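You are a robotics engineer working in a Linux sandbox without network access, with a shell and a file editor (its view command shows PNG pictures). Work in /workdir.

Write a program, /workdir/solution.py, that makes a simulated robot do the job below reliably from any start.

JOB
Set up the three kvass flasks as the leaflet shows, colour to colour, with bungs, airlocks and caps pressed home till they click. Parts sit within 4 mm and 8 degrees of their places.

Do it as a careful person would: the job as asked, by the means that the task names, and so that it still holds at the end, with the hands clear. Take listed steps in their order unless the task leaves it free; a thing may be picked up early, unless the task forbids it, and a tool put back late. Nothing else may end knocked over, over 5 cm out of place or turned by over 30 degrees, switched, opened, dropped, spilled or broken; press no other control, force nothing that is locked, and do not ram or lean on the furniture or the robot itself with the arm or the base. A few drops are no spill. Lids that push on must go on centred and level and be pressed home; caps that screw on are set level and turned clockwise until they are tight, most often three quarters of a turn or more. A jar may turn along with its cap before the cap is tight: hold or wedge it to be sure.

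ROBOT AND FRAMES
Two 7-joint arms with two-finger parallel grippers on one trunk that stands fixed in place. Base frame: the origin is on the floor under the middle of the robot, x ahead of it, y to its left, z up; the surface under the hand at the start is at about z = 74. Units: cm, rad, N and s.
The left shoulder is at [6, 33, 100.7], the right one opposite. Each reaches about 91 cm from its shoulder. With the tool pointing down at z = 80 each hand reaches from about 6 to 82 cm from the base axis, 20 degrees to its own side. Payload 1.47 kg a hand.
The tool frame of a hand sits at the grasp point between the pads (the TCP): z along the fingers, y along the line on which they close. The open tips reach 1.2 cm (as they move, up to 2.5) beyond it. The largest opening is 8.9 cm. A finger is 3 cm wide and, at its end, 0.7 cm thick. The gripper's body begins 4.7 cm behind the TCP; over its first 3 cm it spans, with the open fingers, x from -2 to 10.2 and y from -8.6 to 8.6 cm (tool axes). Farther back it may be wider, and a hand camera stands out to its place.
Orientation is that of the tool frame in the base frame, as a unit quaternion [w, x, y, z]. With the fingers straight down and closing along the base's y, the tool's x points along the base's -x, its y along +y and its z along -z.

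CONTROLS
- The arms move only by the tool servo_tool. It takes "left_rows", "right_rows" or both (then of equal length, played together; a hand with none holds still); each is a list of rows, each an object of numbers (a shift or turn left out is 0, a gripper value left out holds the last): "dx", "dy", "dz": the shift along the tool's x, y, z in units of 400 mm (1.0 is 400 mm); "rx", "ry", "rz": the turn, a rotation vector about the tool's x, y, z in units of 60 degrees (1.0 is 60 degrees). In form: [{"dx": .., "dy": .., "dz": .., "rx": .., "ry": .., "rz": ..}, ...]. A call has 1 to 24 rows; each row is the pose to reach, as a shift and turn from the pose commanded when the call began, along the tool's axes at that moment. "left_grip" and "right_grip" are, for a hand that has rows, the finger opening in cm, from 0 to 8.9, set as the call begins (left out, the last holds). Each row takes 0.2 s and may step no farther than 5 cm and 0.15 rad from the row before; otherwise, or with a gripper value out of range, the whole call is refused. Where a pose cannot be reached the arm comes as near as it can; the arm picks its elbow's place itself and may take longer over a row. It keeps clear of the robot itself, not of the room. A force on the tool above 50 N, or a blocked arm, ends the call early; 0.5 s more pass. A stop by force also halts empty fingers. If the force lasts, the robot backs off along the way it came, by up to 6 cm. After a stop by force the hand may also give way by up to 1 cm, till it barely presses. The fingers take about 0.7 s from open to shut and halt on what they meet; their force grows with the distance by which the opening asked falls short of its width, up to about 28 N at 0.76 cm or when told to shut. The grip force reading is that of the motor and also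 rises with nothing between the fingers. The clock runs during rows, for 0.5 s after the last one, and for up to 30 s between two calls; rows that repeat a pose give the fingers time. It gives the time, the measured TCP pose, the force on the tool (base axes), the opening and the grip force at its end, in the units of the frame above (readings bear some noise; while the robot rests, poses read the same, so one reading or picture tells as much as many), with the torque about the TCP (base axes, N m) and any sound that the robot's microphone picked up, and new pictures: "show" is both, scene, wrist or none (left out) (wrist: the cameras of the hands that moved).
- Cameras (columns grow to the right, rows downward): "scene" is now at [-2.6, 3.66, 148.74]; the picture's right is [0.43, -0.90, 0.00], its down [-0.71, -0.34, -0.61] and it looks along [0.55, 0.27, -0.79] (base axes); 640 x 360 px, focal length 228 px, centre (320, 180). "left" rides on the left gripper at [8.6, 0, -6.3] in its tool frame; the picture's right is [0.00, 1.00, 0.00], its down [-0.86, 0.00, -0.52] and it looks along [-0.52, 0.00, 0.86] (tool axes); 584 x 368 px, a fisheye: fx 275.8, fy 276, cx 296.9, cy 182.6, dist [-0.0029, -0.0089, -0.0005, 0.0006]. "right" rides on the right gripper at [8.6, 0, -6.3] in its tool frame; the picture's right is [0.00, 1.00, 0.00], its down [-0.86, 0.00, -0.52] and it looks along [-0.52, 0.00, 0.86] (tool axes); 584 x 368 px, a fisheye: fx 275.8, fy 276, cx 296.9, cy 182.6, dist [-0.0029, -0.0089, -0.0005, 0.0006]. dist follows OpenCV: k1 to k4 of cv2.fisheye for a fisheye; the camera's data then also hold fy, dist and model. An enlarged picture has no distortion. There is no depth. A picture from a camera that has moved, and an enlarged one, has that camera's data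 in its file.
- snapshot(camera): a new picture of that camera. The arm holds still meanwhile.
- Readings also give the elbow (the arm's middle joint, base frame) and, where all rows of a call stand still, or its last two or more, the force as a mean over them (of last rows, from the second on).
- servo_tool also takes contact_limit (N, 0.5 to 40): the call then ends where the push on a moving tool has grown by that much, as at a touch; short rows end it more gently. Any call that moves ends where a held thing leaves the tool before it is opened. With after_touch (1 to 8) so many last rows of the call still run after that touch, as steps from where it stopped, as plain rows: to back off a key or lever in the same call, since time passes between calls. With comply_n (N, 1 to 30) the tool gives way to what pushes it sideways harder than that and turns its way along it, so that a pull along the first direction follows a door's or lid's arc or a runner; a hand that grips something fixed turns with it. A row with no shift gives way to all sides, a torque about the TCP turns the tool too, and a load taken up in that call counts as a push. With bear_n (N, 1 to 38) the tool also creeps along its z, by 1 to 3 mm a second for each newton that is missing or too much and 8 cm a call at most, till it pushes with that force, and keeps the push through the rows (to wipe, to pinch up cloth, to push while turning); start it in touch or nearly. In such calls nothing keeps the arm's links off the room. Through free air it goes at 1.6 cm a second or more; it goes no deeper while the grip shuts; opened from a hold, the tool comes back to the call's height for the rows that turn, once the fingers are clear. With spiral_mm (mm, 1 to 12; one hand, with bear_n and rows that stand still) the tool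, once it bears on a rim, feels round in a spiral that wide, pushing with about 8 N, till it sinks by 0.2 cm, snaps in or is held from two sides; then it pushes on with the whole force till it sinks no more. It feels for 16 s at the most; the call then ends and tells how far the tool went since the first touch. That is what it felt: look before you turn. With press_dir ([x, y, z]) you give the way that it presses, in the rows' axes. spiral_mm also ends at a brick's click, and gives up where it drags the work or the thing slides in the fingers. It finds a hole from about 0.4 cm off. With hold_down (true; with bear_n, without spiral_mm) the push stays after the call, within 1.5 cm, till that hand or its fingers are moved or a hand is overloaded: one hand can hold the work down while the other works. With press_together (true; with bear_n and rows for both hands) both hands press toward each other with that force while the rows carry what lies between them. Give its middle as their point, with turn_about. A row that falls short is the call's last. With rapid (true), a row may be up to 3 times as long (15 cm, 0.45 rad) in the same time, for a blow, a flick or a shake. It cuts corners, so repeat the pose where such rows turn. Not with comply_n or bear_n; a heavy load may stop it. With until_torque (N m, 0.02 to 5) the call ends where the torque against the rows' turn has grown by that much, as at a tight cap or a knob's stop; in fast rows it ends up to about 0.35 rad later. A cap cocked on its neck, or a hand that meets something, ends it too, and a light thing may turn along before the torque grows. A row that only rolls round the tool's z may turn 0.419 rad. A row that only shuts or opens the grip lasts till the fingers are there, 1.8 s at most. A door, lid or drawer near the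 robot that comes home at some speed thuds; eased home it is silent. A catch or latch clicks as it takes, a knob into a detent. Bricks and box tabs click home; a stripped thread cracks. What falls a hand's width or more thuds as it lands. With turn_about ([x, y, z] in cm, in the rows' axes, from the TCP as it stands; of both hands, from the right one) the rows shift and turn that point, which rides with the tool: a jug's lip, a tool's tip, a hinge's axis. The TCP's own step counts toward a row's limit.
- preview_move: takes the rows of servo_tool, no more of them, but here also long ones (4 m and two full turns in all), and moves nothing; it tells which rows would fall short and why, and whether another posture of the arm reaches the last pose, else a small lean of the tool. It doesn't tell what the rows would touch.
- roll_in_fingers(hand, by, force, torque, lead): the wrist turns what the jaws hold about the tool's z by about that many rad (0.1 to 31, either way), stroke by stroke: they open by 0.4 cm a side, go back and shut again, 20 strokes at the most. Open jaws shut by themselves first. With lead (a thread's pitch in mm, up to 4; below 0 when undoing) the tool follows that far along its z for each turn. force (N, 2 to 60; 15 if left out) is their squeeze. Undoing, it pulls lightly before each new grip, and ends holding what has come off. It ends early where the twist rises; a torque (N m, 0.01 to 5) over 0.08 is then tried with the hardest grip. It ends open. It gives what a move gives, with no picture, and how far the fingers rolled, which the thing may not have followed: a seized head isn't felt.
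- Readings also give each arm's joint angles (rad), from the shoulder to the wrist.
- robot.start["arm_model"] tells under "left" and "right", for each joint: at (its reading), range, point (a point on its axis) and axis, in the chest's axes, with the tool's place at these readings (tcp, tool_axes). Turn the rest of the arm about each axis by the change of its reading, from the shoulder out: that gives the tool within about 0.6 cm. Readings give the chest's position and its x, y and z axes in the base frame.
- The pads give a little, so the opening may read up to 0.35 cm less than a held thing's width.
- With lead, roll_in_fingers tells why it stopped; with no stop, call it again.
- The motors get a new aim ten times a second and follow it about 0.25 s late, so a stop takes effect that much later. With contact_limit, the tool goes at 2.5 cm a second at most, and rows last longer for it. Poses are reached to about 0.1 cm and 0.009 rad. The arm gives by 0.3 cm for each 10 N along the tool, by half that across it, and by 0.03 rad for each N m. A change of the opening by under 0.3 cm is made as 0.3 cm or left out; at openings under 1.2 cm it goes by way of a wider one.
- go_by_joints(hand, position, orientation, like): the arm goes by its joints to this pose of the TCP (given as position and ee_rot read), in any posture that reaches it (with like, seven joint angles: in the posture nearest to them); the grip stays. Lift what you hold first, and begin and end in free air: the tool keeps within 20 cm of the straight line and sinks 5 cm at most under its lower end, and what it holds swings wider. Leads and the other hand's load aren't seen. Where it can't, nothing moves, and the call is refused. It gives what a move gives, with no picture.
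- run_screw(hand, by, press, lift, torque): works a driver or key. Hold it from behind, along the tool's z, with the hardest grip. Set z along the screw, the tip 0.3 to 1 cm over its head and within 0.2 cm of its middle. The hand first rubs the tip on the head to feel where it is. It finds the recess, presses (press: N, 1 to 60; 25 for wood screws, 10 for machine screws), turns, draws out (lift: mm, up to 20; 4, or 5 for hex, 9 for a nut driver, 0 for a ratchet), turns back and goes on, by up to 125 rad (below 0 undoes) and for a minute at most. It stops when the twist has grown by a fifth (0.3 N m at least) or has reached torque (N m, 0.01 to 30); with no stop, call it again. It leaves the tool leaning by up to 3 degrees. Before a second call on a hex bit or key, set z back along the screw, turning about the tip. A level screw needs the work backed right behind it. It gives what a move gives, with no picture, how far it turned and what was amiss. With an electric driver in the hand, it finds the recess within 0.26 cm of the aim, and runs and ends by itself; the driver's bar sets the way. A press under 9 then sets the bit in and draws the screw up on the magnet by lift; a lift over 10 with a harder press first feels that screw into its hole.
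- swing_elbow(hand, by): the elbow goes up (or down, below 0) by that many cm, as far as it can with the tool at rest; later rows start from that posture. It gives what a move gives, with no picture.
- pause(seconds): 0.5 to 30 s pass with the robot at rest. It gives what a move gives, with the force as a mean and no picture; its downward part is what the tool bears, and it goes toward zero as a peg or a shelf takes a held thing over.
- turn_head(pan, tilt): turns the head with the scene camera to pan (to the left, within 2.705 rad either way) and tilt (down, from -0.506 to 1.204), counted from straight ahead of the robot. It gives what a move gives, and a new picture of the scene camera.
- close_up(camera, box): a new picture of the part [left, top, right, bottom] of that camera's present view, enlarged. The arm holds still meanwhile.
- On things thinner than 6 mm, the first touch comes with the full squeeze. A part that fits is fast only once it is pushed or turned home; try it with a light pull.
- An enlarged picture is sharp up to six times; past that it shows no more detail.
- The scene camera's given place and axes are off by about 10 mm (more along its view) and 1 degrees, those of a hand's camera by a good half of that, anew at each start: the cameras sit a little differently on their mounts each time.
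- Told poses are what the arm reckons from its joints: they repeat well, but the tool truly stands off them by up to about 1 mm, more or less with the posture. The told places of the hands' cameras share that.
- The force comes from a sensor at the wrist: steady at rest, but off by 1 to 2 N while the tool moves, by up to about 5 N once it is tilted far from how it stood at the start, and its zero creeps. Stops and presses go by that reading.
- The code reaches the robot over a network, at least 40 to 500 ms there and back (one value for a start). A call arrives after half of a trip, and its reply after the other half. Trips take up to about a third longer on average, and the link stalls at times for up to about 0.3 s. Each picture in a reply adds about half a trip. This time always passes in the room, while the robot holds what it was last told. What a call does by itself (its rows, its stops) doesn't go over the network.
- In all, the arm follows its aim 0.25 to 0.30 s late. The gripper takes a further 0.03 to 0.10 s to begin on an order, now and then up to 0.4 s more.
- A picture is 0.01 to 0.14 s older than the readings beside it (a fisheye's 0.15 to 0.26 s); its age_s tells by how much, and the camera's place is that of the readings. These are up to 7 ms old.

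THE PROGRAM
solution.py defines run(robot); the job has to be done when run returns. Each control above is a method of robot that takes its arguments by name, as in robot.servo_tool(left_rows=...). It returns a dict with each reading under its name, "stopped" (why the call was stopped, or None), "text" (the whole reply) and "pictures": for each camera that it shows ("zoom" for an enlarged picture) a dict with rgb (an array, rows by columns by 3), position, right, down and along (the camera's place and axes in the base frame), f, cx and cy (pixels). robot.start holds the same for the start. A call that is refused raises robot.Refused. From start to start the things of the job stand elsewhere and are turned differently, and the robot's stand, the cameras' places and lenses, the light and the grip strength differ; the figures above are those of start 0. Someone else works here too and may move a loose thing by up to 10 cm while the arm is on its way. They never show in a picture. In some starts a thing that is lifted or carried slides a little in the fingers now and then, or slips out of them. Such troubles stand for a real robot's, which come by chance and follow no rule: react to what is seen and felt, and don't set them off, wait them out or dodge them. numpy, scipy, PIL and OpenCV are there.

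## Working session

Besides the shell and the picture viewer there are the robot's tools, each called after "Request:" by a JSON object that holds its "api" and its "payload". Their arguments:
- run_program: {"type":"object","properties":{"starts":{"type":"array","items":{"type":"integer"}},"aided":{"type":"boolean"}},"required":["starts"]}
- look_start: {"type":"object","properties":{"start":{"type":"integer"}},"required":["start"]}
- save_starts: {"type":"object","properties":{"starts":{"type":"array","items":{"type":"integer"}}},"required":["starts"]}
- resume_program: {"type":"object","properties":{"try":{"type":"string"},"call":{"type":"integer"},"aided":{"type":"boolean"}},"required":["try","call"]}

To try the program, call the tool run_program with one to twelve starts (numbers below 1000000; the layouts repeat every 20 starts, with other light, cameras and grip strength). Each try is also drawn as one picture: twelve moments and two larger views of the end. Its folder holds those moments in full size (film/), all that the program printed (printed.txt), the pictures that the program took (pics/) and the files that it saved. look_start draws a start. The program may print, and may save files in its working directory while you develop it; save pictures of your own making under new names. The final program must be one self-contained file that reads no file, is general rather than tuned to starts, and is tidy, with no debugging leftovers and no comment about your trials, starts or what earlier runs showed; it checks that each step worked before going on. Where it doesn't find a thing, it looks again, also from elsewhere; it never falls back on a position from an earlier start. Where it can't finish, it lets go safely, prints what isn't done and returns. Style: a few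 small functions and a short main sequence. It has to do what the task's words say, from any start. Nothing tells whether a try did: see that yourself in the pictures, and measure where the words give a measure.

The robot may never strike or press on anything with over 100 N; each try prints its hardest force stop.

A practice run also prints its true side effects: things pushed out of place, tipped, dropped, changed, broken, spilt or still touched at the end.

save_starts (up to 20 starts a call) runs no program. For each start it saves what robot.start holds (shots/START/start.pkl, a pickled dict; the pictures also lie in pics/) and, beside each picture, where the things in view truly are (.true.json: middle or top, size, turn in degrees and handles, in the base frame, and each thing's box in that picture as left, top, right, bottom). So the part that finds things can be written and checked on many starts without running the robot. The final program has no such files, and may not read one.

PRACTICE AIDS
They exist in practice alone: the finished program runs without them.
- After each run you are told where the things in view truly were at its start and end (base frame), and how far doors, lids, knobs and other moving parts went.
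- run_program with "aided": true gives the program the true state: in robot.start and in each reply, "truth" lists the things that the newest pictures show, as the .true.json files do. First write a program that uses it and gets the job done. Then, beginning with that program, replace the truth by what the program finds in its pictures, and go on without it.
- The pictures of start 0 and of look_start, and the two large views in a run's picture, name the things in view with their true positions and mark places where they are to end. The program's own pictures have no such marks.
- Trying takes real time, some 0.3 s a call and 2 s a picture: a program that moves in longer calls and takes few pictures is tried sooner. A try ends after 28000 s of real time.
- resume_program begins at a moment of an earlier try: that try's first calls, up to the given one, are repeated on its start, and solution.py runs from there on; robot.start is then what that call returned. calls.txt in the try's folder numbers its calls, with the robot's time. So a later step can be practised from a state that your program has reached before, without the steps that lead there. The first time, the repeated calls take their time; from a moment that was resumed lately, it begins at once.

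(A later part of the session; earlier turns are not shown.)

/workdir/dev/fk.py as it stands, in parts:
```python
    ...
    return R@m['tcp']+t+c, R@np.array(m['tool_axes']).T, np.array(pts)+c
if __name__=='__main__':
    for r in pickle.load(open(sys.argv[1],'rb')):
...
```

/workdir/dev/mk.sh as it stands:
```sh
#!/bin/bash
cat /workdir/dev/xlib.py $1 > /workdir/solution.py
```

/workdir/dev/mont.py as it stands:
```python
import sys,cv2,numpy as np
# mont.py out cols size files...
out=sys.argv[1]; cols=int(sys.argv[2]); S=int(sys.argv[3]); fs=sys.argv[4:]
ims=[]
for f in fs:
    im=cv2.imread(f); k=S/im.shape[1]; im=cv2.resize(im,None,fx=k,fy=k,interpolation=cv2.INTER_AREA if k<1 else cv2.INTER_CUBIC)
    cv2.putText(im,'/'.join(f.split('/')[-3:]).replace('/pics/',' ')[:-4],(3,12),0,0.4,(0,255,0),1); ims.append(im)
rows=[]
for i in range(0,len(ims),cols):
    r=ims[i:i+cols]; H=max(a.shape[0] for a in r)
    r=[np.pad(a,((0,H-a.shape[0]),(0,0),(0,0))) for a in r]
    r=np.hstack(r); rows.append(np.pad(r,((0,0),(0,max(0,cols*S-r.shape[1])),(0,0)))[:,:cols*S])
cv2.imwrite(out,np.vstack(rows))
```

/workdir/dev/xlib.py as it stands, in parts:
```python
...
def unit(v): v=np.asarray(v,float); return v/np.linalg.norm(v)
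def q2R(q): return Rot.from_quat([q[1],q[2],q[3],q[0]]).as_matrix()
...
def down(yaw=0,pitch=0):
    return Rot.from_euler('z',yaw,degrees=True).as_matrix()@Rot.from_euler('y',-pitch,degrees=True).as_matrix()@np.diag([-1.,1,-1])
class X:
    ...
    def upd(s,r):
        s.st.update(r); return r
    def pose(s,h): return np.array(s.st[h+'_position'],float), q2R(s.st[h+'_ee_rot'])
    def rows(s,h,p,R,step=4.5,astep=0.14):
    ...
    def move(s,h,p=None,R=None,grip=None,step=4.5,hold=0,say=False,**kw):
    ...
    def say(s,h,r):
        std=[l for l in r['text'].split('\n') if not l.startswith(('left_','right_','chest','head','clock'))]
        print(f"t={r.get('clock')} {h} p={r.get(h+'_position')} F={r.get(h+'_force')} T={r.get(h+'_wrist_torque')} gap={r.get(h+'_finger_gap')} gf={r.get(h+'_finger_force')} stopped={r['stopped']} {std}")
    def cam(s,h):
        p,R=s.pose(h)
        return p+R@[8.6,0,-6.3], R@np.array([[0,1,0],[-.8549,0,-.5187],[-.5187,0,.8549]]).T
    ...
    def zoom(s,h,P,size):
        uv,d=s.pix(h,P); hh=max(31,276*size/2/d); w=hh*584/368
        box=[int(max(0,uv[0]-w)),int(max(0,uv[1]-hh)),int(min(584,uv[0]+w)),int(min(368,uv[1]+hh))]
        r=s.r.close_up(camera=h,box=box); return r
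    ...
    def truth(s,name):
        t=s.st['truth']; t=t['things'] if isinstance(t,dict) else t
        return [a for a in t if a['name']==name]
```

View /workdir/dev/m.png

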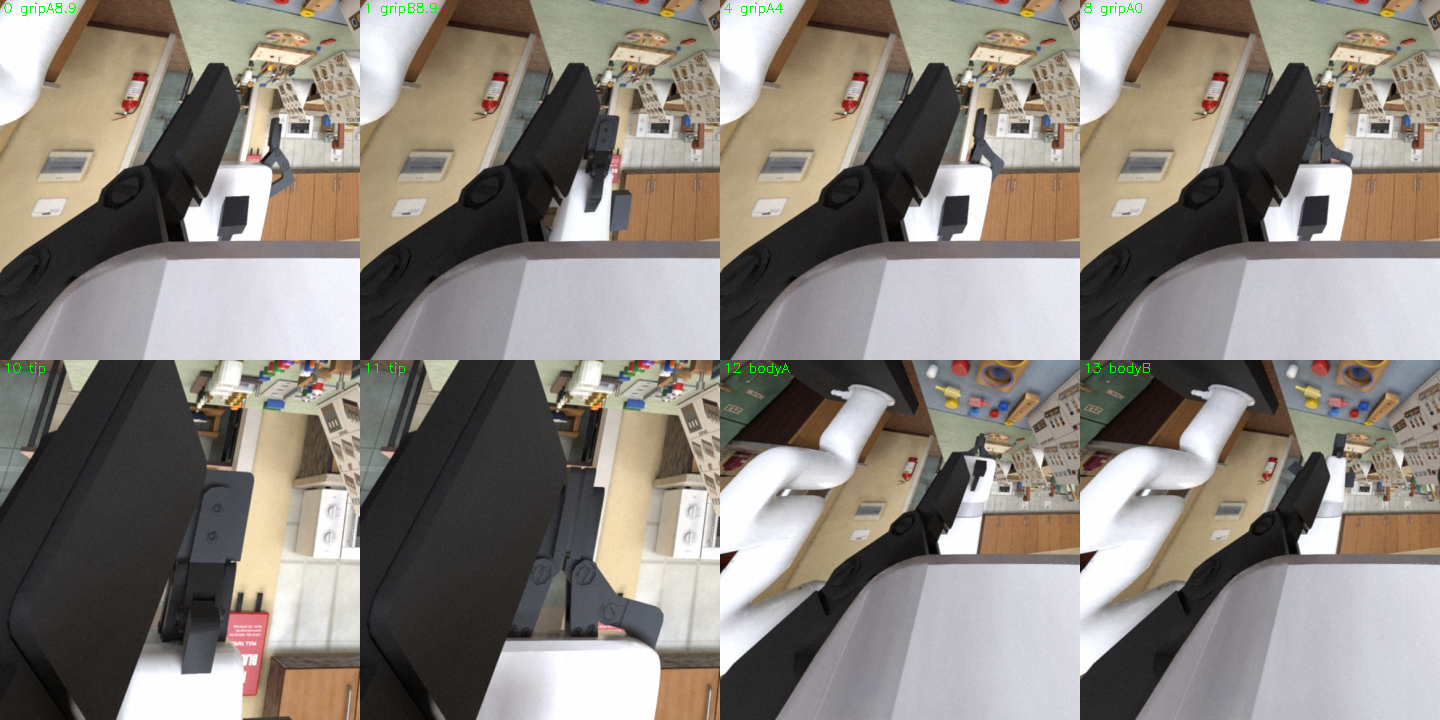

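View /workdir/dev/m2.png

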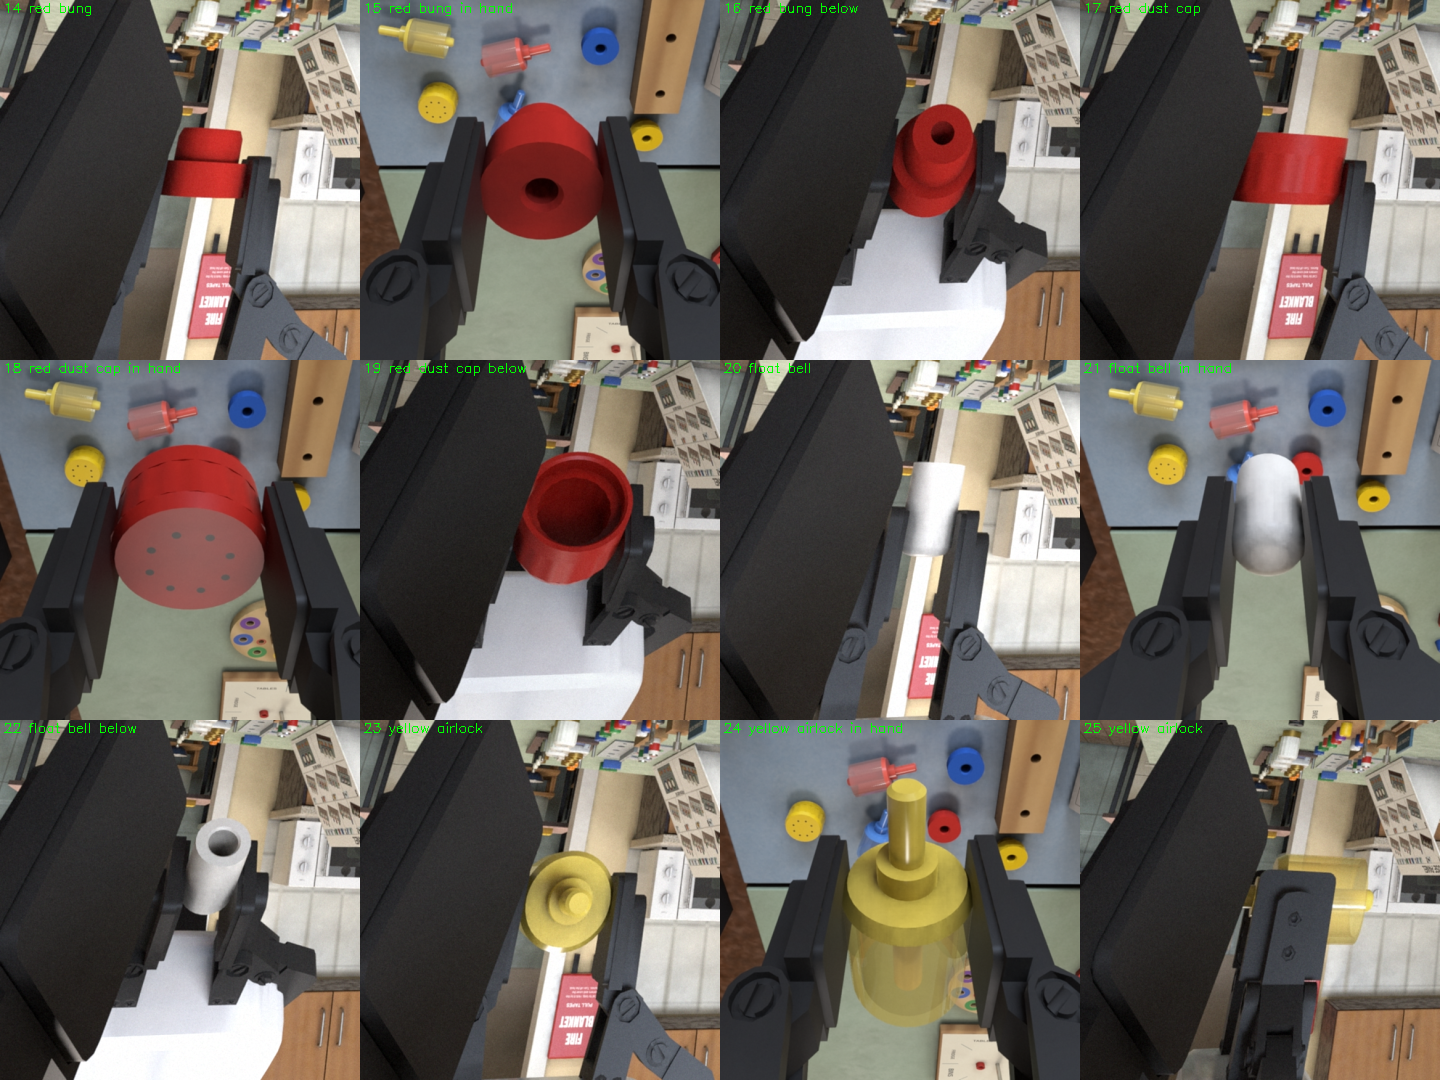

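```bash
cd /workdir; cat > dev/e4.py <<'E'
def run(robot):
    x=X(robot); rec=[]
    T={n:np.array(x.truth(n)[0]['centre']) for n in['red airlock','yellow airlock','blue airlock','red bung','red dust cap','blue dust cap','float bell','flask stand','yellow kvass flask','red kvass flask','blue kvass flask']}
    def shot(h,tag,P,size):
        r=x.zoom(h,P,size); rec.append(dict(h=h,tag=tag,pic=r['pictures']['zoom'],st={k:v for k,v in x.st.items() if k not in('pictures','arm_model')},truth=r['truth']))
    x.move('left',[30,30,112],down(0,0))
    r=x.move('left',[35,25,106],down(-35,70),hold=2); x.say('left',r)
    h='right'
    c,Rc=x.cam('left'); d=unit([Rc[0,2],Rc[1,2],0]); az=np.degrees(np.arctan2(d[1],d[0])); print(c,Rc[:,2],az)
    spot=c+d*42-[0,0,6]
    for g in [8.9,5,2,0]:
        x.move(h,spot,down(az),grip=g,hold=5,say=True); shot('left',f'gripA{g}',spot+[0,0,3],18)
    for g in [8.9]:
        x.move(h,spot,down(az-90),grip=g,hold=5); shot('left',f'gripB{g}',spot+[0,0,3],26)
    x.move(h,spot-[0,0,10],down(az-90),hold=1); shot('left',f'bodyB',spot+[0,0,5],42)
    x.move(h,spot-[0,0,10],down(az),hold=1); shot('left',f'bodyA',spot+[0,0,5],42)
    spot=c+d*32+[0,0,2]
    for name,yaw,z in [('red bung',-60,77.7),('red dust cap',0,77.7),('float bell',0,78.8),('yellow airlock',-12,77.2),('yellow kvass flask',0,86.2)]:
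        P=T[name]
        if 'flask' in name: x.move(h,[45,0,102],down(0)); x.move('left',[30,50,118]); x.move(h,[P[0],P[1],102])
        x.move(h,[P[0],P[1],z+9],down(yaw),grip=6)
        x.move(h,[P[0],P[1],z],hold=1)
        x.move(h,grip=0 if 'bung' not in name else 3.6,hold=6,say=True)
        x.move(h,[P[0],P[1],z+14],say=True)
        if 'flask' in name:
            x.move(h,[45,0,102]); x.move('left',[35,25,106]); spot=spot+[0,0,3]
        x.move(h,spot,down(az),hold=1,say=True); shot('left',name,spot-[0,0,2 if 'flask' not in name else 6],8 if 'flask' not in name else 15)
        shot('right',name+' in hand',spot-[0,0,2],6)
        if 'airlock' in name: x.move(h,spot,down(az-90),hold=1,say=True); shot('left',name,spot-[0,0,2],10)
        elif 'flask' in name:
            shot('left',name,spot-[0,0,2],7); break
        else:
            x.move(h,spot,down(az,-70),hold=1,say=True); shot('left',name+' below',spot-2*d,8)
        x.move(h,[P[0],P[1],90],down(yaw))
        x.move(h,[P[0],P[1],z+.05],hold=1)
        x.move(h,grip=6,hold=4)
        x.move(h,[P[0],P[1],90])
    pickle.dump(rec,open('rec.pkl','wb'))
E
dev/mk.sh dev/e4.py
```

```text
(no output)
```

Request:
{"api": "run_program", "payload": {"starts": [0], "aided": true}}

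```text
start 0: the program ran to its end; ended at 131 s after 81 calls; force stops 3, the hardest at 69 N; side effects: none; picture: runs/007_start0/film.png
truly, at the start (base frame, cm): flask stand middle [45.1, 10.3, 75.4], turned -91.0 degrees; red kvass flask middle [30.6, 39.8, 79.9], turned 5.0 degrees; float bell middle [30.0, 4.3, 75.7], turned 96.0 degrees; yellow kvass flask middle [33.4, 26.0, 79.9], turned 164.0 degrees; float bell middle [28.4, -6.0, 75.7], turned 76.0 degrees; blue kvass flask middle [53.1, 38.6, 79.9], turned -135.0 degrees; float bell middle [32.0, 18.7, 75.7], turned 84.0 degrees; red bung middle [49.5, -22.8, 75.2], turned 33.0 degrees; red airlock middle [42.4, -16.0, 75.8], turned -76.0 degrees; red dust cap middle [35.3, -1.3, 75.2], turned 175.0 degrees; yellow bung middle [57.6, -27.2, 75.2], turned 118.0 degrees; yellow airlock middle [32.3, -13.7, 75.8], turned -102.0 degrees; yellow dust cap middle [33.2, -22.7, 75.2], turned -3.0 degrees; blue bung middle [51.2, -14.9, 75.2], turned 122.0 degrees; blue airlock middle [41.7, -24.2, 75.8], turned -19.0 degrees; blue dust cap middle [34.0, 13.6, 75.2], turned 6.0 degrees
truly, at the end (base frame, cm): flask stand middle [45.1, 10.3, 75.4], turned -91.0 degrees; red kvass flask middle [30.6, 39.8, 79.9], turned 5.0 degrees; float bell middle [30.0, 4.3, 75.7], turned 100.0 degrees; yellow kvass flask middle [33.4, 26.0, 79.9], turned 164.0 degrees; float bell middle [28.4, -6.0, 75.7], turned 76.0 degrees; blue kvass flask middle [53.1, 38.6, 79.9], turned -135.0 degrees; float bell middle [32.0, 18.7, 75.7], turned 84.0 degrees; red bung middle [51.2, -29.1, 75.2], turned 34.0 degrees; red airlock middle [42.4, -16.0, 75.8], turned -76.0 degrees; red dust cap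 middle [35.3, -1.3, 75.2], turned 175.0 degrees; yellow bung middle [57.6, -27.2, 75.2], turned 118.0 degrees; yellow airlock middle [32.6, -12.9, 75.8], turned 78.0 degrees; yellow dust cap middle [33.2, -22.7, 75.2], turned -3.0 degrees; blue bung middle [51.2, -14.9, 75.2], turned 122.0 degrees; blue airlock middle [41.7, -24.2, 75.8], turned -19.0 degrees; blue dust cap middle [34.0, 13.6, 75.2], turned 6.0 degrees
74, 102.45] F=[2.8, -2.9, 2.4] T=[0.16, 0.31, 0.29] gap=6.0 gf=0.0 stopped=stopped in row 7 (left hand): the force on the tool passed its limit at 62 N (the readings are from after the stop) (hand on the other arm); the commanded pose is now the measured one ["right joints allow a turn about the tool's z of: [5.236, -1.222]", 'stops so far: 1, the hardest at 62 N', 'stopped in row 7 (left hand): the force on the tool passed its limit at 62 N (the readings are from after the stop) (hand on the other arm); the commanded pose is now the measured one']
t=118.3 right p=[37.02, 24.04, 99.34] F=[2.3, -2.6, -0.8] T=[0.21, 0.2, 0.25] gap=6.0 gf=0.0 stopped=stopped in row 2 (left hand): the force on the tool passed its limit at 69 N (the readings are from after the stop) (hand on the other arm); the commanded pose is now the measured one ["right joints allow a turn about the tool's z of: [5.411, -1.222]", 'stops so far: 2, the hardest at 69 N', 'stopped in row 2 (left hand): the force on the tool passed its limit at 69 N (the readings are from after the stop) (hand on the other arm); the commanded pose is now the measured one']
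t=120.0 right p=[36.94, 24.94, 95.75] F=[1.5, -1.1, -0.1] T=[0.06, 0.3, 0.33] gap=6.0 gf=0.0 stopped=stopped in row 4 (left hand): the force on the tool passed its limit at 64 N (the readings are from after the stop) (hand on the other arm); the commanded pose is now the measured one ['right hand out of reach, approached as far as the arm can: row 3 (row 3: the arm would meet the other arm; short by 1.0 cm and 0.0 rad)', "right joints allow a turn about the tool's z of: [5.411, -1.222]", 'stops so far: 3, the hardest at 69 N', 'stopped in row 4 (left hand): the force on the tool passed its limit at 64 N (the readings are from after the stop) (hand on the other arm); the commanded pose is now the measured one']
t=123.0 right p=[36.97, 24.96, 95.79] F=[0.4, 0.3, 0.1] T=[-0.05, 0.05, 0.01] gap=0.0 gf=19.4 stopped=None ["right joints allow a turn about the tool's z of: [5.411, -1.222]", 'stops so far: 3, the hardest at 69 N']
t=124.2 right p=[35.94, 24.79, 98.6] F=[31.8, -4.8, -17.5] T=[0.46, 1.72, 0.47] gap=0.0 gf=18.9 stopped=None ["right joints allow a turn about the tool's z of: [5.236, -1.222]", 'stops so far: 3, the hardest at 69 N']
t=130.3 right p=[53.91, 11.77, 105.24] F=[0.0, 0.1, 0.0] T=[-0.02, 0.0, 0.0] gap=0.0 gf=18.6 stopped=None ["right joints allow a turn about the tool's z of: [0.0, 0.0]", 'stops so far: 3, the hardest at 69 N']
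```

```bash
cd /workdir; cut -c1-135 runs/007_start0/printed.txt | head -24; cat > dev/meas2.py <<'E'
import sys; sys.path.insert(0,'/workdir/dev')
from xlib import *
import cv2
rec=pickle.load(open('runs/007_start0/rec.pkl','rb'))
print([(i,r['tag'],r['st']['right_finger_gap']) for i,r in enumerate(rec)])
XL=np.array([1.41e-01,-4.238e-01,-9.32e-02,2.7e-03,1.8e-03,-2.02e-02])
def cam(r):
    p=r['pic']; Rc=np.array([p['right'],p['down'],p['along']]).T
    return p['position']+Rc@XL[:3], Rc@Rot.from_rotvec(XL[3:]).as_matrix()
def rect(i,ax,lim,S,step=1):
    r=rec[i]; p=r['pic']; c,R=cam(r); tp=np.array(r['st']['right_position']); tR=q2R(r['st']['right_ee_rot'])
    a,b=np.meshgrid(np.arange(lim[0],lim[1],1/S),np.arange(lim[2],lim[3],1/S))
    P=tp+a[...,None]*tR[:,ax]+b[...,None]*tR[:,2]; v=(P-c)@R
    im=cv2.remap(p['rgb'][...,::-1],(v[...,0]/v[...,2]*p['f']+p['cx']).astype('f4'),(v[...,1]/v[...,2]*p['f']+p['cy']).astype('f4'),cv2.INTER_CUBIC)
    im=(255*(im/255.)**.7).astype(np.uint8)
    o=im.copy()
    for k in np.arange(np.ceil(lim[0]/step)*step,lim[1],step): u=int((k-lim[0])*S); cv2.line(o,(u,0),(u,9999),(0,255,0) if k else (0,0,255)); cv2.putText(im,f'{k:g}',(u+1,10),0,.35,(255,0,255))
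    for k in np.arange(np.ceil(lim[2]/step)*step,lim[3],step): u=int((k-lim[2])*S); cv2.line(o,(0,u),(9999,u),(0,255,0) if k else (0,0,255)); cv2.putText(im,f'{k:g}',(1,u-1),0,.35,(255,0,255))
    return cv2.addWeighted(im,.75,o,.25,0)
if __name__=='__main__':
    A=np.hstack([rect(i,1,(-10,10,-8,4),20) for i in range(4)])
    B=np.hstack([rect(4,0,(-6,14,-16,4),20,2),rect(5,0,(-20,20,-36,4),10,4),rect(6,1,(-20,20,-36,4),10,4),np.zeros((400,400,3),np.uint8)])
    cv2.imwrite('dev/m.png',np.vstack([A,B]))
E
python3 dev/meas2.py
```

```text
t=4.5 left p=[35.17, 25.05, 106.15] F=[-0.3, -0.3, -0.3] T=[-0.02, -0.04, 0.05] gap=8.89 gf=0.0 stopped=None ["left joints allow a turn
[ 27.82224297  30.17576998 100.37185594] [ 0.80597495 -0.56425981  0.17865873] -34.99571019377144
t=7.7 right p=[62.18, 6.09, 94.31] F=[0.0, 0.0, 0.1] T=[-0.01, -0.01, 0.0] gap=8.89 gf=0.1 stopped=None ["right joints allow a turn abo
t=10.1 right p=[62.28, 6.12, 94.43] F=[0.1, 0.4, 0.0] T=[-0.06, 0.01, 0.01] gap=5.02 gf=0.0 stopped=None ["right joints allow a turn ab
t=12.4 right p=[62.19, 6.12, 94.33] F=[0.2, 0.3, -0.2] T=[-0.04, 0.03, 0.0] gap=2.01 gf=0.1 stopped=None ["right joints allow a turn ab
t=14.8 right p=[62.23, 6.04, 94.34] F=[0.0, 0.3, -0.1] T=[-0.04, 0.0, 0.0] gap=0.0 gf=22.3 stopped=None ["right joints allow a turn abo
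t=33.8 right p=[49.4, -22.84, 77.69] F=[0.4, 0.0, 0.2] T=[0.0, 0.06, 0.0] gap=3.61 gf=0.1 stopped=None ["right joints allow a turn abou
t=35.5 right p=[49.49, -22.81, 91.71] F=[0.2, 0.0, 0.0] T=[0.0, 0.04, -0.01] gap=3.61 gf=0.1 stopped=None ["right joints allow a turn a
t=38.4 right p=[54.16, 11.79, 102.37] F=[0.4, 0.6, 0.4] T=[-0.08, 0.05, -0.01] gap=3.61 gf=0.0 stopped=None ["right joints allow a turn
t=40.5 right p=[53.99, 11.71, 102.24] F=[-0.1, 0.4, -0.2] T=[-0.07, 0.0, 0.0] gap=3.61 gf=0.1 stopped=None ['right hand out of reach, a
t=55.2 right p=[35.31, -1.27, 77.67] F=[0.1, 0.4, 0.2] T=[-0.07, 0.02, -0.01] gap=4.29 gf=27.5 stopped=None ["right joints allow a turn
t=56.8 right p=[35.33, -1.35, 91.67] F=[0.2, 0.4, 0.2] T=[-0.06, 0.03, -0.01] gap=4.29 gf=27.5 stopped=None ["right joints allow a turn
t=59.1 right p=[54.03, 11.79, 102.3] F=[0.1, 0.7, -0.1] T=[-0.11, 0.01, -0.01] gap=4.29 gf=27.5 stopped=None ["right joints allow a tur
t=60.9 right p=[53.98, 11.75, 102.29] F=[0.3, 0.4, -0.5] T=[-0.06, 0.05, 0.01] gap=4.29 gf=27.5 stopped=None ['right hand out of reach,
t=73.8 right p=[29.98, 4.25, 78.81] F=[0.1, 0.5, 0.0] T=[-0.08, 0.02, 0.0] gap=2.09 gf=27.7 stopped=None ["right joints allow a turn ab
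t=75.4 right p=[29.92, 4.24, 92.81] F=[0.5, 0.1, -0.1] T=[-0.02, 0.09, -0.01] gap=2.09 gf=27.9 stopped=None ["right joints allow a turn
t=77.8 right p=[54.07, 11.86, 102.32] F=[0.1, 0.4, -0.2] T=[-0.06, 0.02, 0.0] gap=2.09 gf=27.8 stopped=None ["right joints allow a turn
t=79.9 right p=[53.97, 11.74, 102.32] F=[-0.3, 0.3, -0.2] T=[-0.04, -0.02, 0.0] gap=2.09 gf=28.2 stopped=None ['right hand out of reach
t=94.0 right p=[32.3, -13.6, 77.2] F=[0.3, 0.6, -0.2] T=[-0.09, 0.04, 0.0] gap=3.53 gf=27.9 stopped=None ["right joints allow a turn ab
t=95.6 right p=[32.28, -13.73, 91.22] F=[0.4, 0.7, -0.4] T=[-0.1, 0.05, -0.01] gap=3.53 gf=27.7 stopped=None ["right joints allow a tur
t=98.3 right p=[54.08, 11.85, 102.29] F=[0.0, 0.4, -0.5] T=[-0.05, 0.0, 0.0] gap=3.53 gf=27.2 stopped=None ["right joints allow a turn 
t=102.3 right p=[54.11, 11.78, 102.42] F=[-0.1, 0.7, -0.3] T=[-0.09, -0.01, 0.0] gap=3.53 gf=28.1 stopped=None ["right joints allow a t
t=116.8 right p=[36.74, 22.74, 102.45] F=[2.8, -2.9, 2.4] T=[0.16, 0.31, 0.29] gap=6.0 gf=0.0 stopped=stopped in row 7 (left hand): the
t=118.3 right p=[37.02, 24.04, 99.34] F=[2.3, -2.6, -0.8] T=[0.21, 0.2, 0.25] gap=6.0 gf=0.0 stopped=stopped in row 2 (left hand): the 
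[(0, 'gripA8.9', 8.89), (1, 'gripA5', 5.02), (2, 'gripA2', 2.01), (3, 'gripA0', 0.0), (4, 'gripB8.9', 8.89), (5, 'bodyB', 8.89), (6, 'bodyA', 8.89), (7, 'red bung', 3.61), (8, 'red bung in hand', 3.61), (9, 'red bung below', 3.61), (10, 'red dust cap', 4.29), (11, 'red dust cap in hand', 4.29), (12, 'red dust cap below', 4.29), (13, 'float bell', 2.09), (14, 'float bell in hand', 2.09), (15, 'float bell below', 2.09), (16, 'yellow airlock', 3.53), (17, 'yellow airlock in hand', 3.53), (18, 'yellow airlock', 3.53), (19, 'yellow kvass flask', 0.0), (20, 'yellow kvass flask in hand', 0.0), (21, 'yellow kvass flask', 0.0)]
```

View /workdir/dev/m.png

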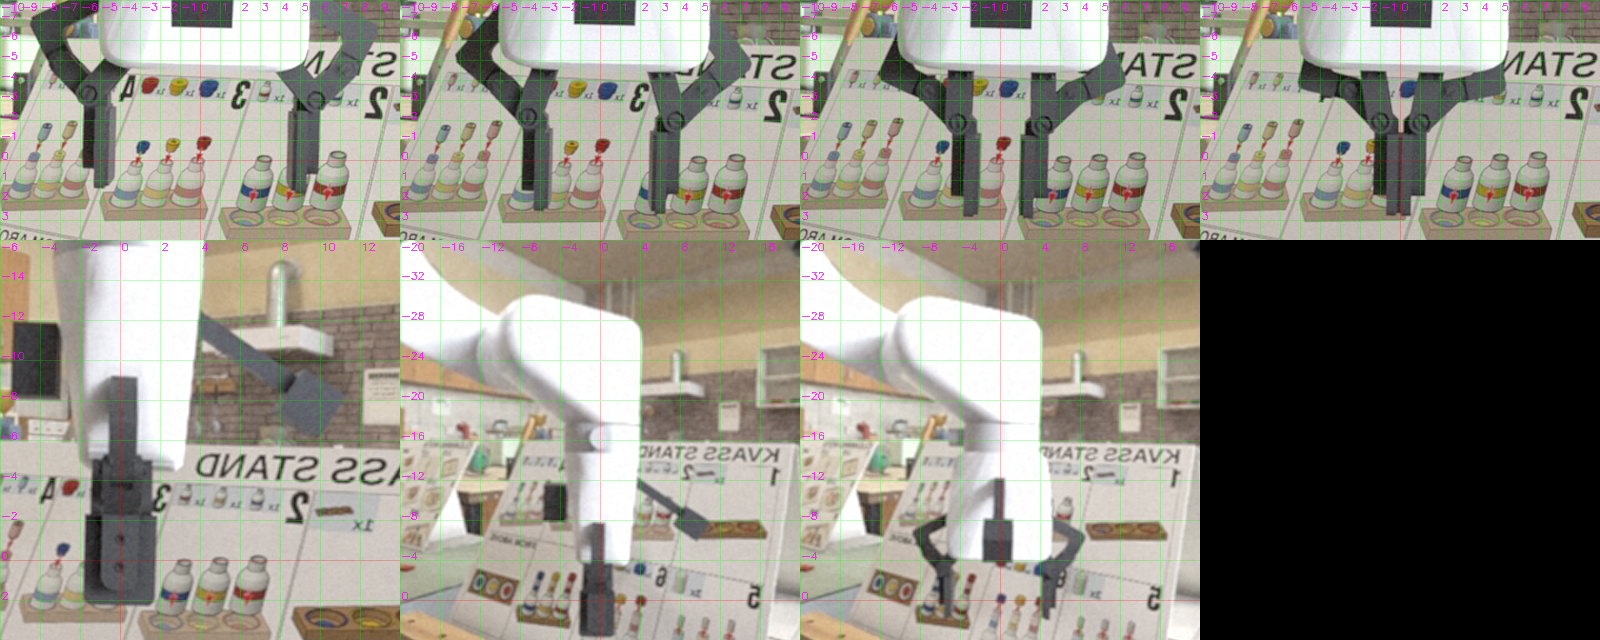

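```bash
cd /workdir; cat > dev/meas3.py <<'E'
import sys; sys.path.insert(0,'/workdir/dev')
from meas2 import *
A=np.hstack([rect(10,1,(-3,3,0,5),70,.5),rect(13,1,(-3,3,0,5),70,.5),rect(18,0,(-5,5,-1,4),70,.5)])
ims=[cv2.resize(rec[i]['pic']['rgb'][120:460,120:460,::-1],(385,385)) for i in(12,15,14,17)]
ims=[(255*(im/255.)**.7).astype(np.uint8) for im in ims]
cv2.imwrite('dev/m.png',np.vstack([A,np.hstack(ims)]))
E
python3 dev/meas3.py >/dev/null
```

```text
(no output)
```

View /workdir/dev/m.png

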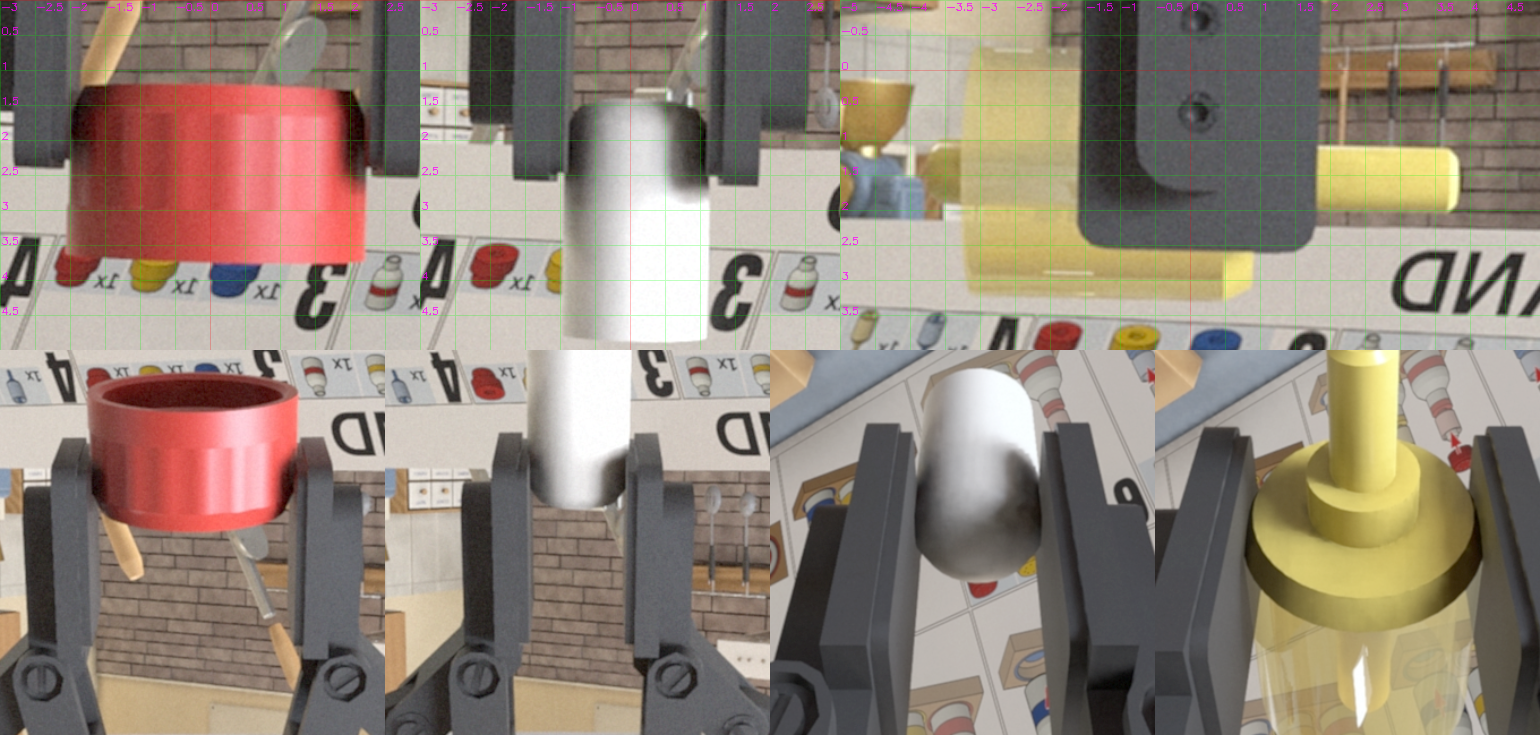

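```bash
cd /workdir; cat > dev/e5.py <<'E'
def run(robot):
    x=X(robot); rec=[]
    def where(name,h='right'):
        t=x.truth(name)
        return t[0] if t else None
    def look(h): x.upd(robot.snapshot(camera=h))
    def tell(name):
        print('   ',[(t['centre'],t['tilt'],t['foot_top_z']) for t in x.truth(name)])
    def brief(h,r,name=None):
        ex=[l for l in r['text'].split('\n') if not l.startswith(('left_','right_','chest','head','clock','left joints','right joints'))]
        print(f"  t={r['clock']} p={r[h+'_position']} F={r[h+'_force']} gap={r[h+'_finger_gap']} gf={r[h+'_finger_force']} {ex}", [(t['centre'],t['tilt']) for t in x.truth(name)] if name else '')
    def push(h,name,n,dz=.15,lim=40):
        for i in range(n):
            p,R=x.pose(h); d=R.T@[0,0,-dz]/40
            r=x.upd(robot.servo_tool(**{h+'_rows':[dict(dx=d[0],dy=d[1],dz=d[2])]*2})); brief(h,r,name)
            if r[h+'_force'][2]>lim or r['stopped']: break
    def shot(h,tag,P,size):
        r=x.zoom(h,P,size); rec.append(dict(h=h,tag=tag,pic=r['pictures']['zoom'],st={k:v for k,v in x.st.items() if k not in('pictures','arm_model')},truth=r['truth']))
    def pick(h,name,yaw,z,gap=6,grip=0):
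        look(h); P=where(name)['centre']
        x.move(h,[P[0],P[1],z+7],down(yaw),grip=gap); look(h)
        P=min((t['centre'] for t in x.truth(name)),key=lambda c:np.linalg.norm(np.subtract(c,P)))
        x.move(h,[P[0],P[1],z+7]); x.move(h,[P[0],P[1],z],hold=1)
        brief(h,x.move(h,grip=grip,hold=4),name)
    W=np.array([45.12,10.32])
    x.move('right',[35,-35,105])
    h='left'; n='yellow kvass flask'
    pick(h,n,30,86.3)
    brief(h,x.move(h,x.pose(h)[0]+[0,0,5],hold=2),n); shot(h,'flask in hand',x.pose(h)[0]-[0,0,5],10)
    brief(h,x.move(h,[*W,91.3],hold=2),n)
    brief(h,x.move(h,[*W,87],contact_limit=2),n)
    brief(h,x.move(h,grip=6,hold=4),n)
    x.move(h,[*W,98]); shot(h,'flask in well',[*W,83],12)
    x.move(h,[30,55,110],down(30))
    h='right'; n='yellow bung'; x.move(h,[50,-25,100],down(-40))
    pick(h,n,-40,77.7)
    x.move(h,x.pose(h)[0]+[0,0,17]); brief(h,x.move(h,[*W,94],hold=2),n); shot(h,'bung over flask',[*W,89],9)
    brief(h,x.move(h,[*W,91.2],hold=2),n)
    push(h,n,24)
    brief(h,x.move(h,x.pose(h)[0]+[0,0,.6]),n)
    brief(h,x.move(h,grip=6,hold=4),n)
    x.move(h,[*W,98]); shot(h,'bung in flask',[*W,88],7); tell(n)
    n='blue airlock'
    x.move(h,[42,-22,100],down(-40)); look(h); t=where(n); print(t)
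    u=np.array([-np.sin(np.radians(-19)),np.cos(np.radians(-19)),0])
    pickle.dump(rec,open('rec.pkl','wb'))
E
dev/mk.sh dev/e5.py
```

```text
(no output)
```

Request:
{"api": "run_program", "payload": {"starts": [0], "aided": true}}

```text
start 0: the program ran to its end; ended at 76 s after 56 calls; force stops 0; side effects: none; picture: runs/008_start0/film.png
truly, at the start (base frame, cm): flask stand middle [45.1, 10.3, 75.4], turned -91.0 degrees; red kvass flask middle [30.6, 39.8, 79.9], turned 5.0 degrees; float bell middle [30.0, 4.3, 75.7], turned 96.0 degrees; yellow kvass flask middle [33.4, 26.0, 79.9], turned 164.0 degrees; float bell middle [28.4, -6.0, 75.7], turned 76.0 degrees; blue kvass flask middle [53.1, 38.6, 79.9], turned -135.0 degrees; float bell middle [32.0, 18.7, 75.7], turned 84.0 degrees; red bung middle [49.5, -22.8, 75.2], turned 33.0 degrees; red airlock middle [42.4, -16.0, 75.8], turned -76.0 degrees; red dust cap middle [35.3, -1.3, 75.2], turned 175.0 degrees; yellow bung middle [57.6, -27.2, 75.2], turned 118.0 degrees; yellow airlock middle [32.3, -13.7, 75.8], turned -102.0 degrees; yellow dust cap middle [33.2, -22.7, 75.2], turned -3.0 degrees; blue bung middle [51.2, -14.9, 75.2], turned 122.0 degrees; blue airlock middle [41.7, -24.2, 75.8], turned -19.0 degrees; blue dust cap middle [34.0, 13.6, 75.2], turned 6.0 degrees
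truly, at the end (base frame, cm): flask stand middle [45.1, 10.3, 75.4], turned -91.0 degrees; red kvass flask middle [30.6, 39.8, 79.9], turned 5.0 degrees; float bell middle [30.0, 4.3, 75.7], turned 96.0 degrees; yellow kvass flask middle [45.0, 10.3, 81.2], turned 164.0 degrees; float bell middle [28.4, -6.0, 75.7], turned 76.0 degrees; blue kvass flask middle [53.1, 38.6, 79.9], turned -135.0 degrees; float bell middle [32.0, 18.7, 75.7], turned 84.0 degrees; red bung middle [49.5, -22.8, 75.2], turned 33.0 degrees; red airlock middle [42.4, -16.0, 75.8], turned -76.0 degrees; red dust cap middle [35.3, -1.3, 75.2], turned 175.0 degrees; yellow bung middle [49.6, -26.8, 75.2], turned 143.0 degrees; yellow airlock middle [32.3, -13.7, 75.8], turned -102.0 degrees; yellow dust cap middle [33.2, -22.7, 75.2], turned -3.0 degrees; blue bung middle [51.2, -14.9, 75.2], turned 122.0 degrees; blue airlock middle [41.7, -24.2, 75.8], turned -19.0 degrees; blue dust cap middle [34.0, 13.6, 75.2], turned 6.0 degrees
0.1, 0.2, 0.2] gap=0.0 gf=22.6 [] [([49.6, -26.8, 75.2], 0)]
  t=43.5 p=[45.19, 10.34, 90.63] F=[0.2, 0.5, 0.1] gap=0.0 gf=22.0 [] [([49.6, -26.8, 75.2], 0)]
  t=44.7 p=[45.2, 10.37, 90.44] F=[0.3, 0.2, 0.2] gap=0.0 gf=22.0 [] [([49.6, -26.8, 75.2], 0)]
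  t=45.9 p=[45.19, 10.32, 90.33] F=[0.5, 0.1, 0.0] gap=0.0 gf=22.3 [] [([49.6, -26.8, 75.2], 0)]
  t=47.1 p=[45.2, 10.37, 90.14] F=[0.1, 0.3, -0.1] gap=0.0 gf=21.9 [] [([49.6, -26.8, 75.2], 0)]
  t=48.3 p=[45.2, 10.35, 90.04] F=[0.3, 0.2, 0.3] gap=0.0 gf=22.4 [] [([49.6, -26.8, 75.2], 0)]
  t=49.5 p=[45.2, 10.34, 89.85] F=[0.0, 0.2, 0.0] gap=0.0 gf=22.8 [] [([49.6, -26.8, 75.2], 0)]
  t=50.7 p=[45.2, 10.34, 89.76] F=[0.2, 0.4, -0.1] gap=0.0 gf=22.6 [] [([49.6, -26.8, 75.2], 0)]
  t=51.9 p=[45.12, 10.34, 89.56] F=[0.3, 0.7, 0.5] gap=0.0 gf=22.5 [] [([49.6, -26.8, 75.2], 0)]
  t=53.1 p=[45.13, 10.34, 89.54] F=[0.1, 0.5, 2.1] gap=0.0 gf=21.8 [] [([49.6, -26.8, 75.2], 0)]
  t=54.2 p=[45.14, 10.35, 89.52] F=[-0.5, -0.2, 3.8] gap=0.0 gf=22.1 [] [([49.6, -26.8, 75.2], 0)]
  t=55.4 p=[45.14, 10.37, 89.49] F=[-1.4, -1.3, 6.6] gap=0.0 gf=22.0 [] [([49.6, -26.8, 75.2], 0)]
  t=56.6 p=[45.15, 10.38, 89.49] F=[-2.3, -2.3, 8.3] gap=0.0 gf=22.1 [] [([49.6, -26.8, 75.2], 0)]
  t=57.8 p=[45.17, 10.41, 89.49] F=[-2.5, -2.6, 10.0] gap=0.0 gf=22.0 [] [([49.6, -26.8, 75.2], 0)]
  t=59.0 p=[45.16, 10.39, 89.48] F=[-3.1, -2.4, 12.2] gap=0.0 gf=21.8 [] [([49.6, -26.8, 75.2], 0)]
  t=60.2 p=[45.22, 10.43, 89.49] F=[-3.6, -3.1, 14.9] gap=0.0 gf=21.9 [] [([49.6, -26.8, 75.2], 0)]
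  t=61.4 p=[45.23, 10.44, 89.49] F=[-3.9, -3.4, 16.3] gap=0.0 gf=22.5 [] [([49.6, -26.8, 75.2], 0)]
  t=62.5 p=[45.26, 10.47, 89.49] F=[-4.0, -3.8, 18.7] gap=0.0 gf=21.5 [] [([49.6, -26.8, 75.2], 0)]
  t=63.7 p=[45.26, 10.47, 89.48] F=[-4.3, -4.2, 20.0] gap=0.0 gf=22.0 [] [([49.6, -26.8, 75.2], 0)]
  t=64.9 p=[45.3, 10.5, 89.5] F=[-4.7, -4.7, 22.9] gap=0.0 gf=21.6 [] [([49.6, -26.8, 75.2], 0)]
  t=66.1 p=[45.35, 10.55, 89.51] F=[-5.0, -4.7, 24.2] gap=0.0 gf=21.8 [] [([49.6, -26.8, 75.2], 0)]
  t=67.3 p=[45.35, 10.55, 89.5] F=[-5.3, -5.8, 26.7] gap=0.0 gf=22.3 [] [([49.6, -26.8, 75.2], 0)]
  t=68.3 p=[45.3, 10.51, 89.48] F=[-3.4, -3.1, 18.1] gap=0.0 gf=22.7 [] [([49.6, -26.8, 75.2], 0)]
  t=71.3 p=[45.25, 10.42, 89.45] F=[0.0, 0.3, -0.1] gap=6.0 gf=0.0 [] [([49.6, -26.8, 75.2], 0)]
    [([49.6, -26.8, 75.2], 0, [74.0, 76.4])]
{'name': 'blue airlock', 'centre': [41.7, -24.2, 75.8], 'size': [3.6, 3.6, 7.6], 'yaw': -19.0, 'tilt': 90, 'foot_top_z': [73.6, 77.9]}
```

```bash
cd /workdir; cut -c1-200 runs/008_start0/printed.txt | head -12; sed -n 8,26p runs/008_start0/calls.txt; python3 dev/mont.py dev/m.png 3 480 $(ls runs/008_start0/pics/*zoom.png | head -3)
```

```text
  t=9.1 p=[33.42, 26.07, 86.31] F=[-0.3, -0.1, -0.2] gap=3.69 gf=27.8 [] [([33.4, 26.0, 79.9], 0)]
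  t=10.7 p=[33.35, 26.04, 91.33] F=[-0.3, -0.4, -4.1] gap=3.69 gf=27.9 [] [([33.3, 26.0, 84.9], 0)]
  t=13.3 p=[45.19, 10.31, 91.29] F=[-0.4, -0.7, -4.2] gap=3.69 gf=28.2 [] [([45.1, 10.3, 84.9], 0)]
t=16.0 left p=[45.19, 10.39, 87.63] F=[0.3, -0.4, -3.7] T=[0.1, 0.0, 0.01] gap=3.69 gf=27.9 stopped=stopped in row 1 (left hand): the force on the tool changed by as much as was asked; the commanded p
  t=16.0 p=[45.19, 10.39, 87.63] F=[0.3, -0.4, -3.7] gap=3.69 gf=27.9 ["stopped in row 1 (left hand): the force on the tool changed by as much as was asked; the commanded pose now lies on the row's li
  t=17.9 p=[45.19, 10.39, 87.63] F=[-0.1, -0.6, 0.1] gap=5.97 gf=0.1 [] [([45.1, 10.4, 81.2], 0)]
  t=32.5 p=[57.48, -27.23, 77.7] F=[0.2, 0.2, -0.1] gap=0.0 gf=22.6 [] [([49.6, -26.8, 75.2], 0)]
  t=37.0 p=[45.22, 10.39, 94.07] F=[0.4, 0.2, 0.0] gap=0.0 gf=22.4 [] [([49.6, -26.8, 75.2], 0)]
  t=38.8 p=[45.13, 10.32, 91.22] F=[0.3, 0.5, 0.1] gap=0.0 gf=22.1 [] [([49.6, -26.8, 75.2], 0)]
  t=40.0 p=[45.16, 10.34, 91.04] F=[0.0, 0.4, -0.1] gap=0.0 gf=22.4 [] [([49.6, -26.8, 75.2], 0)]
  t=41.1 p=[45.18, 10.32, 90.94] F=[0.1, 0.4, 0.0] gap=0.0 gf=22.6 [] [([49.6, -26.8, 75.2], 0)]
  t=42.3 p=[45.2, 10.33, 90.71] F=[-0.1, 0.2, 0.2] gap=0.0 gf=22.6 [] [([49.6, -26.8, 75.2], 0)]
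8 10.7 s servo_tool
9 10.9 s close_up
10 13.3 s servo_tool
11 16.0 s servo_tool
12 17.9 s servo_tool
13 19.3 s servo_tool
14 19.6 s close_up
15 23.5 s servo_tool
16 25.4 s servo_tool
17 25.6 s snapshot
18 27.4 s servo_tool
19 27.6 s snapshot
20 28.7 s servo_tool
21 30.1 s servo_tool
22 32.5 s servo_tool
23 34.0 s servo_tool
24 37.0 s servo_tool
25 37.3 s close_up
26 38.8 s servo_tool
```

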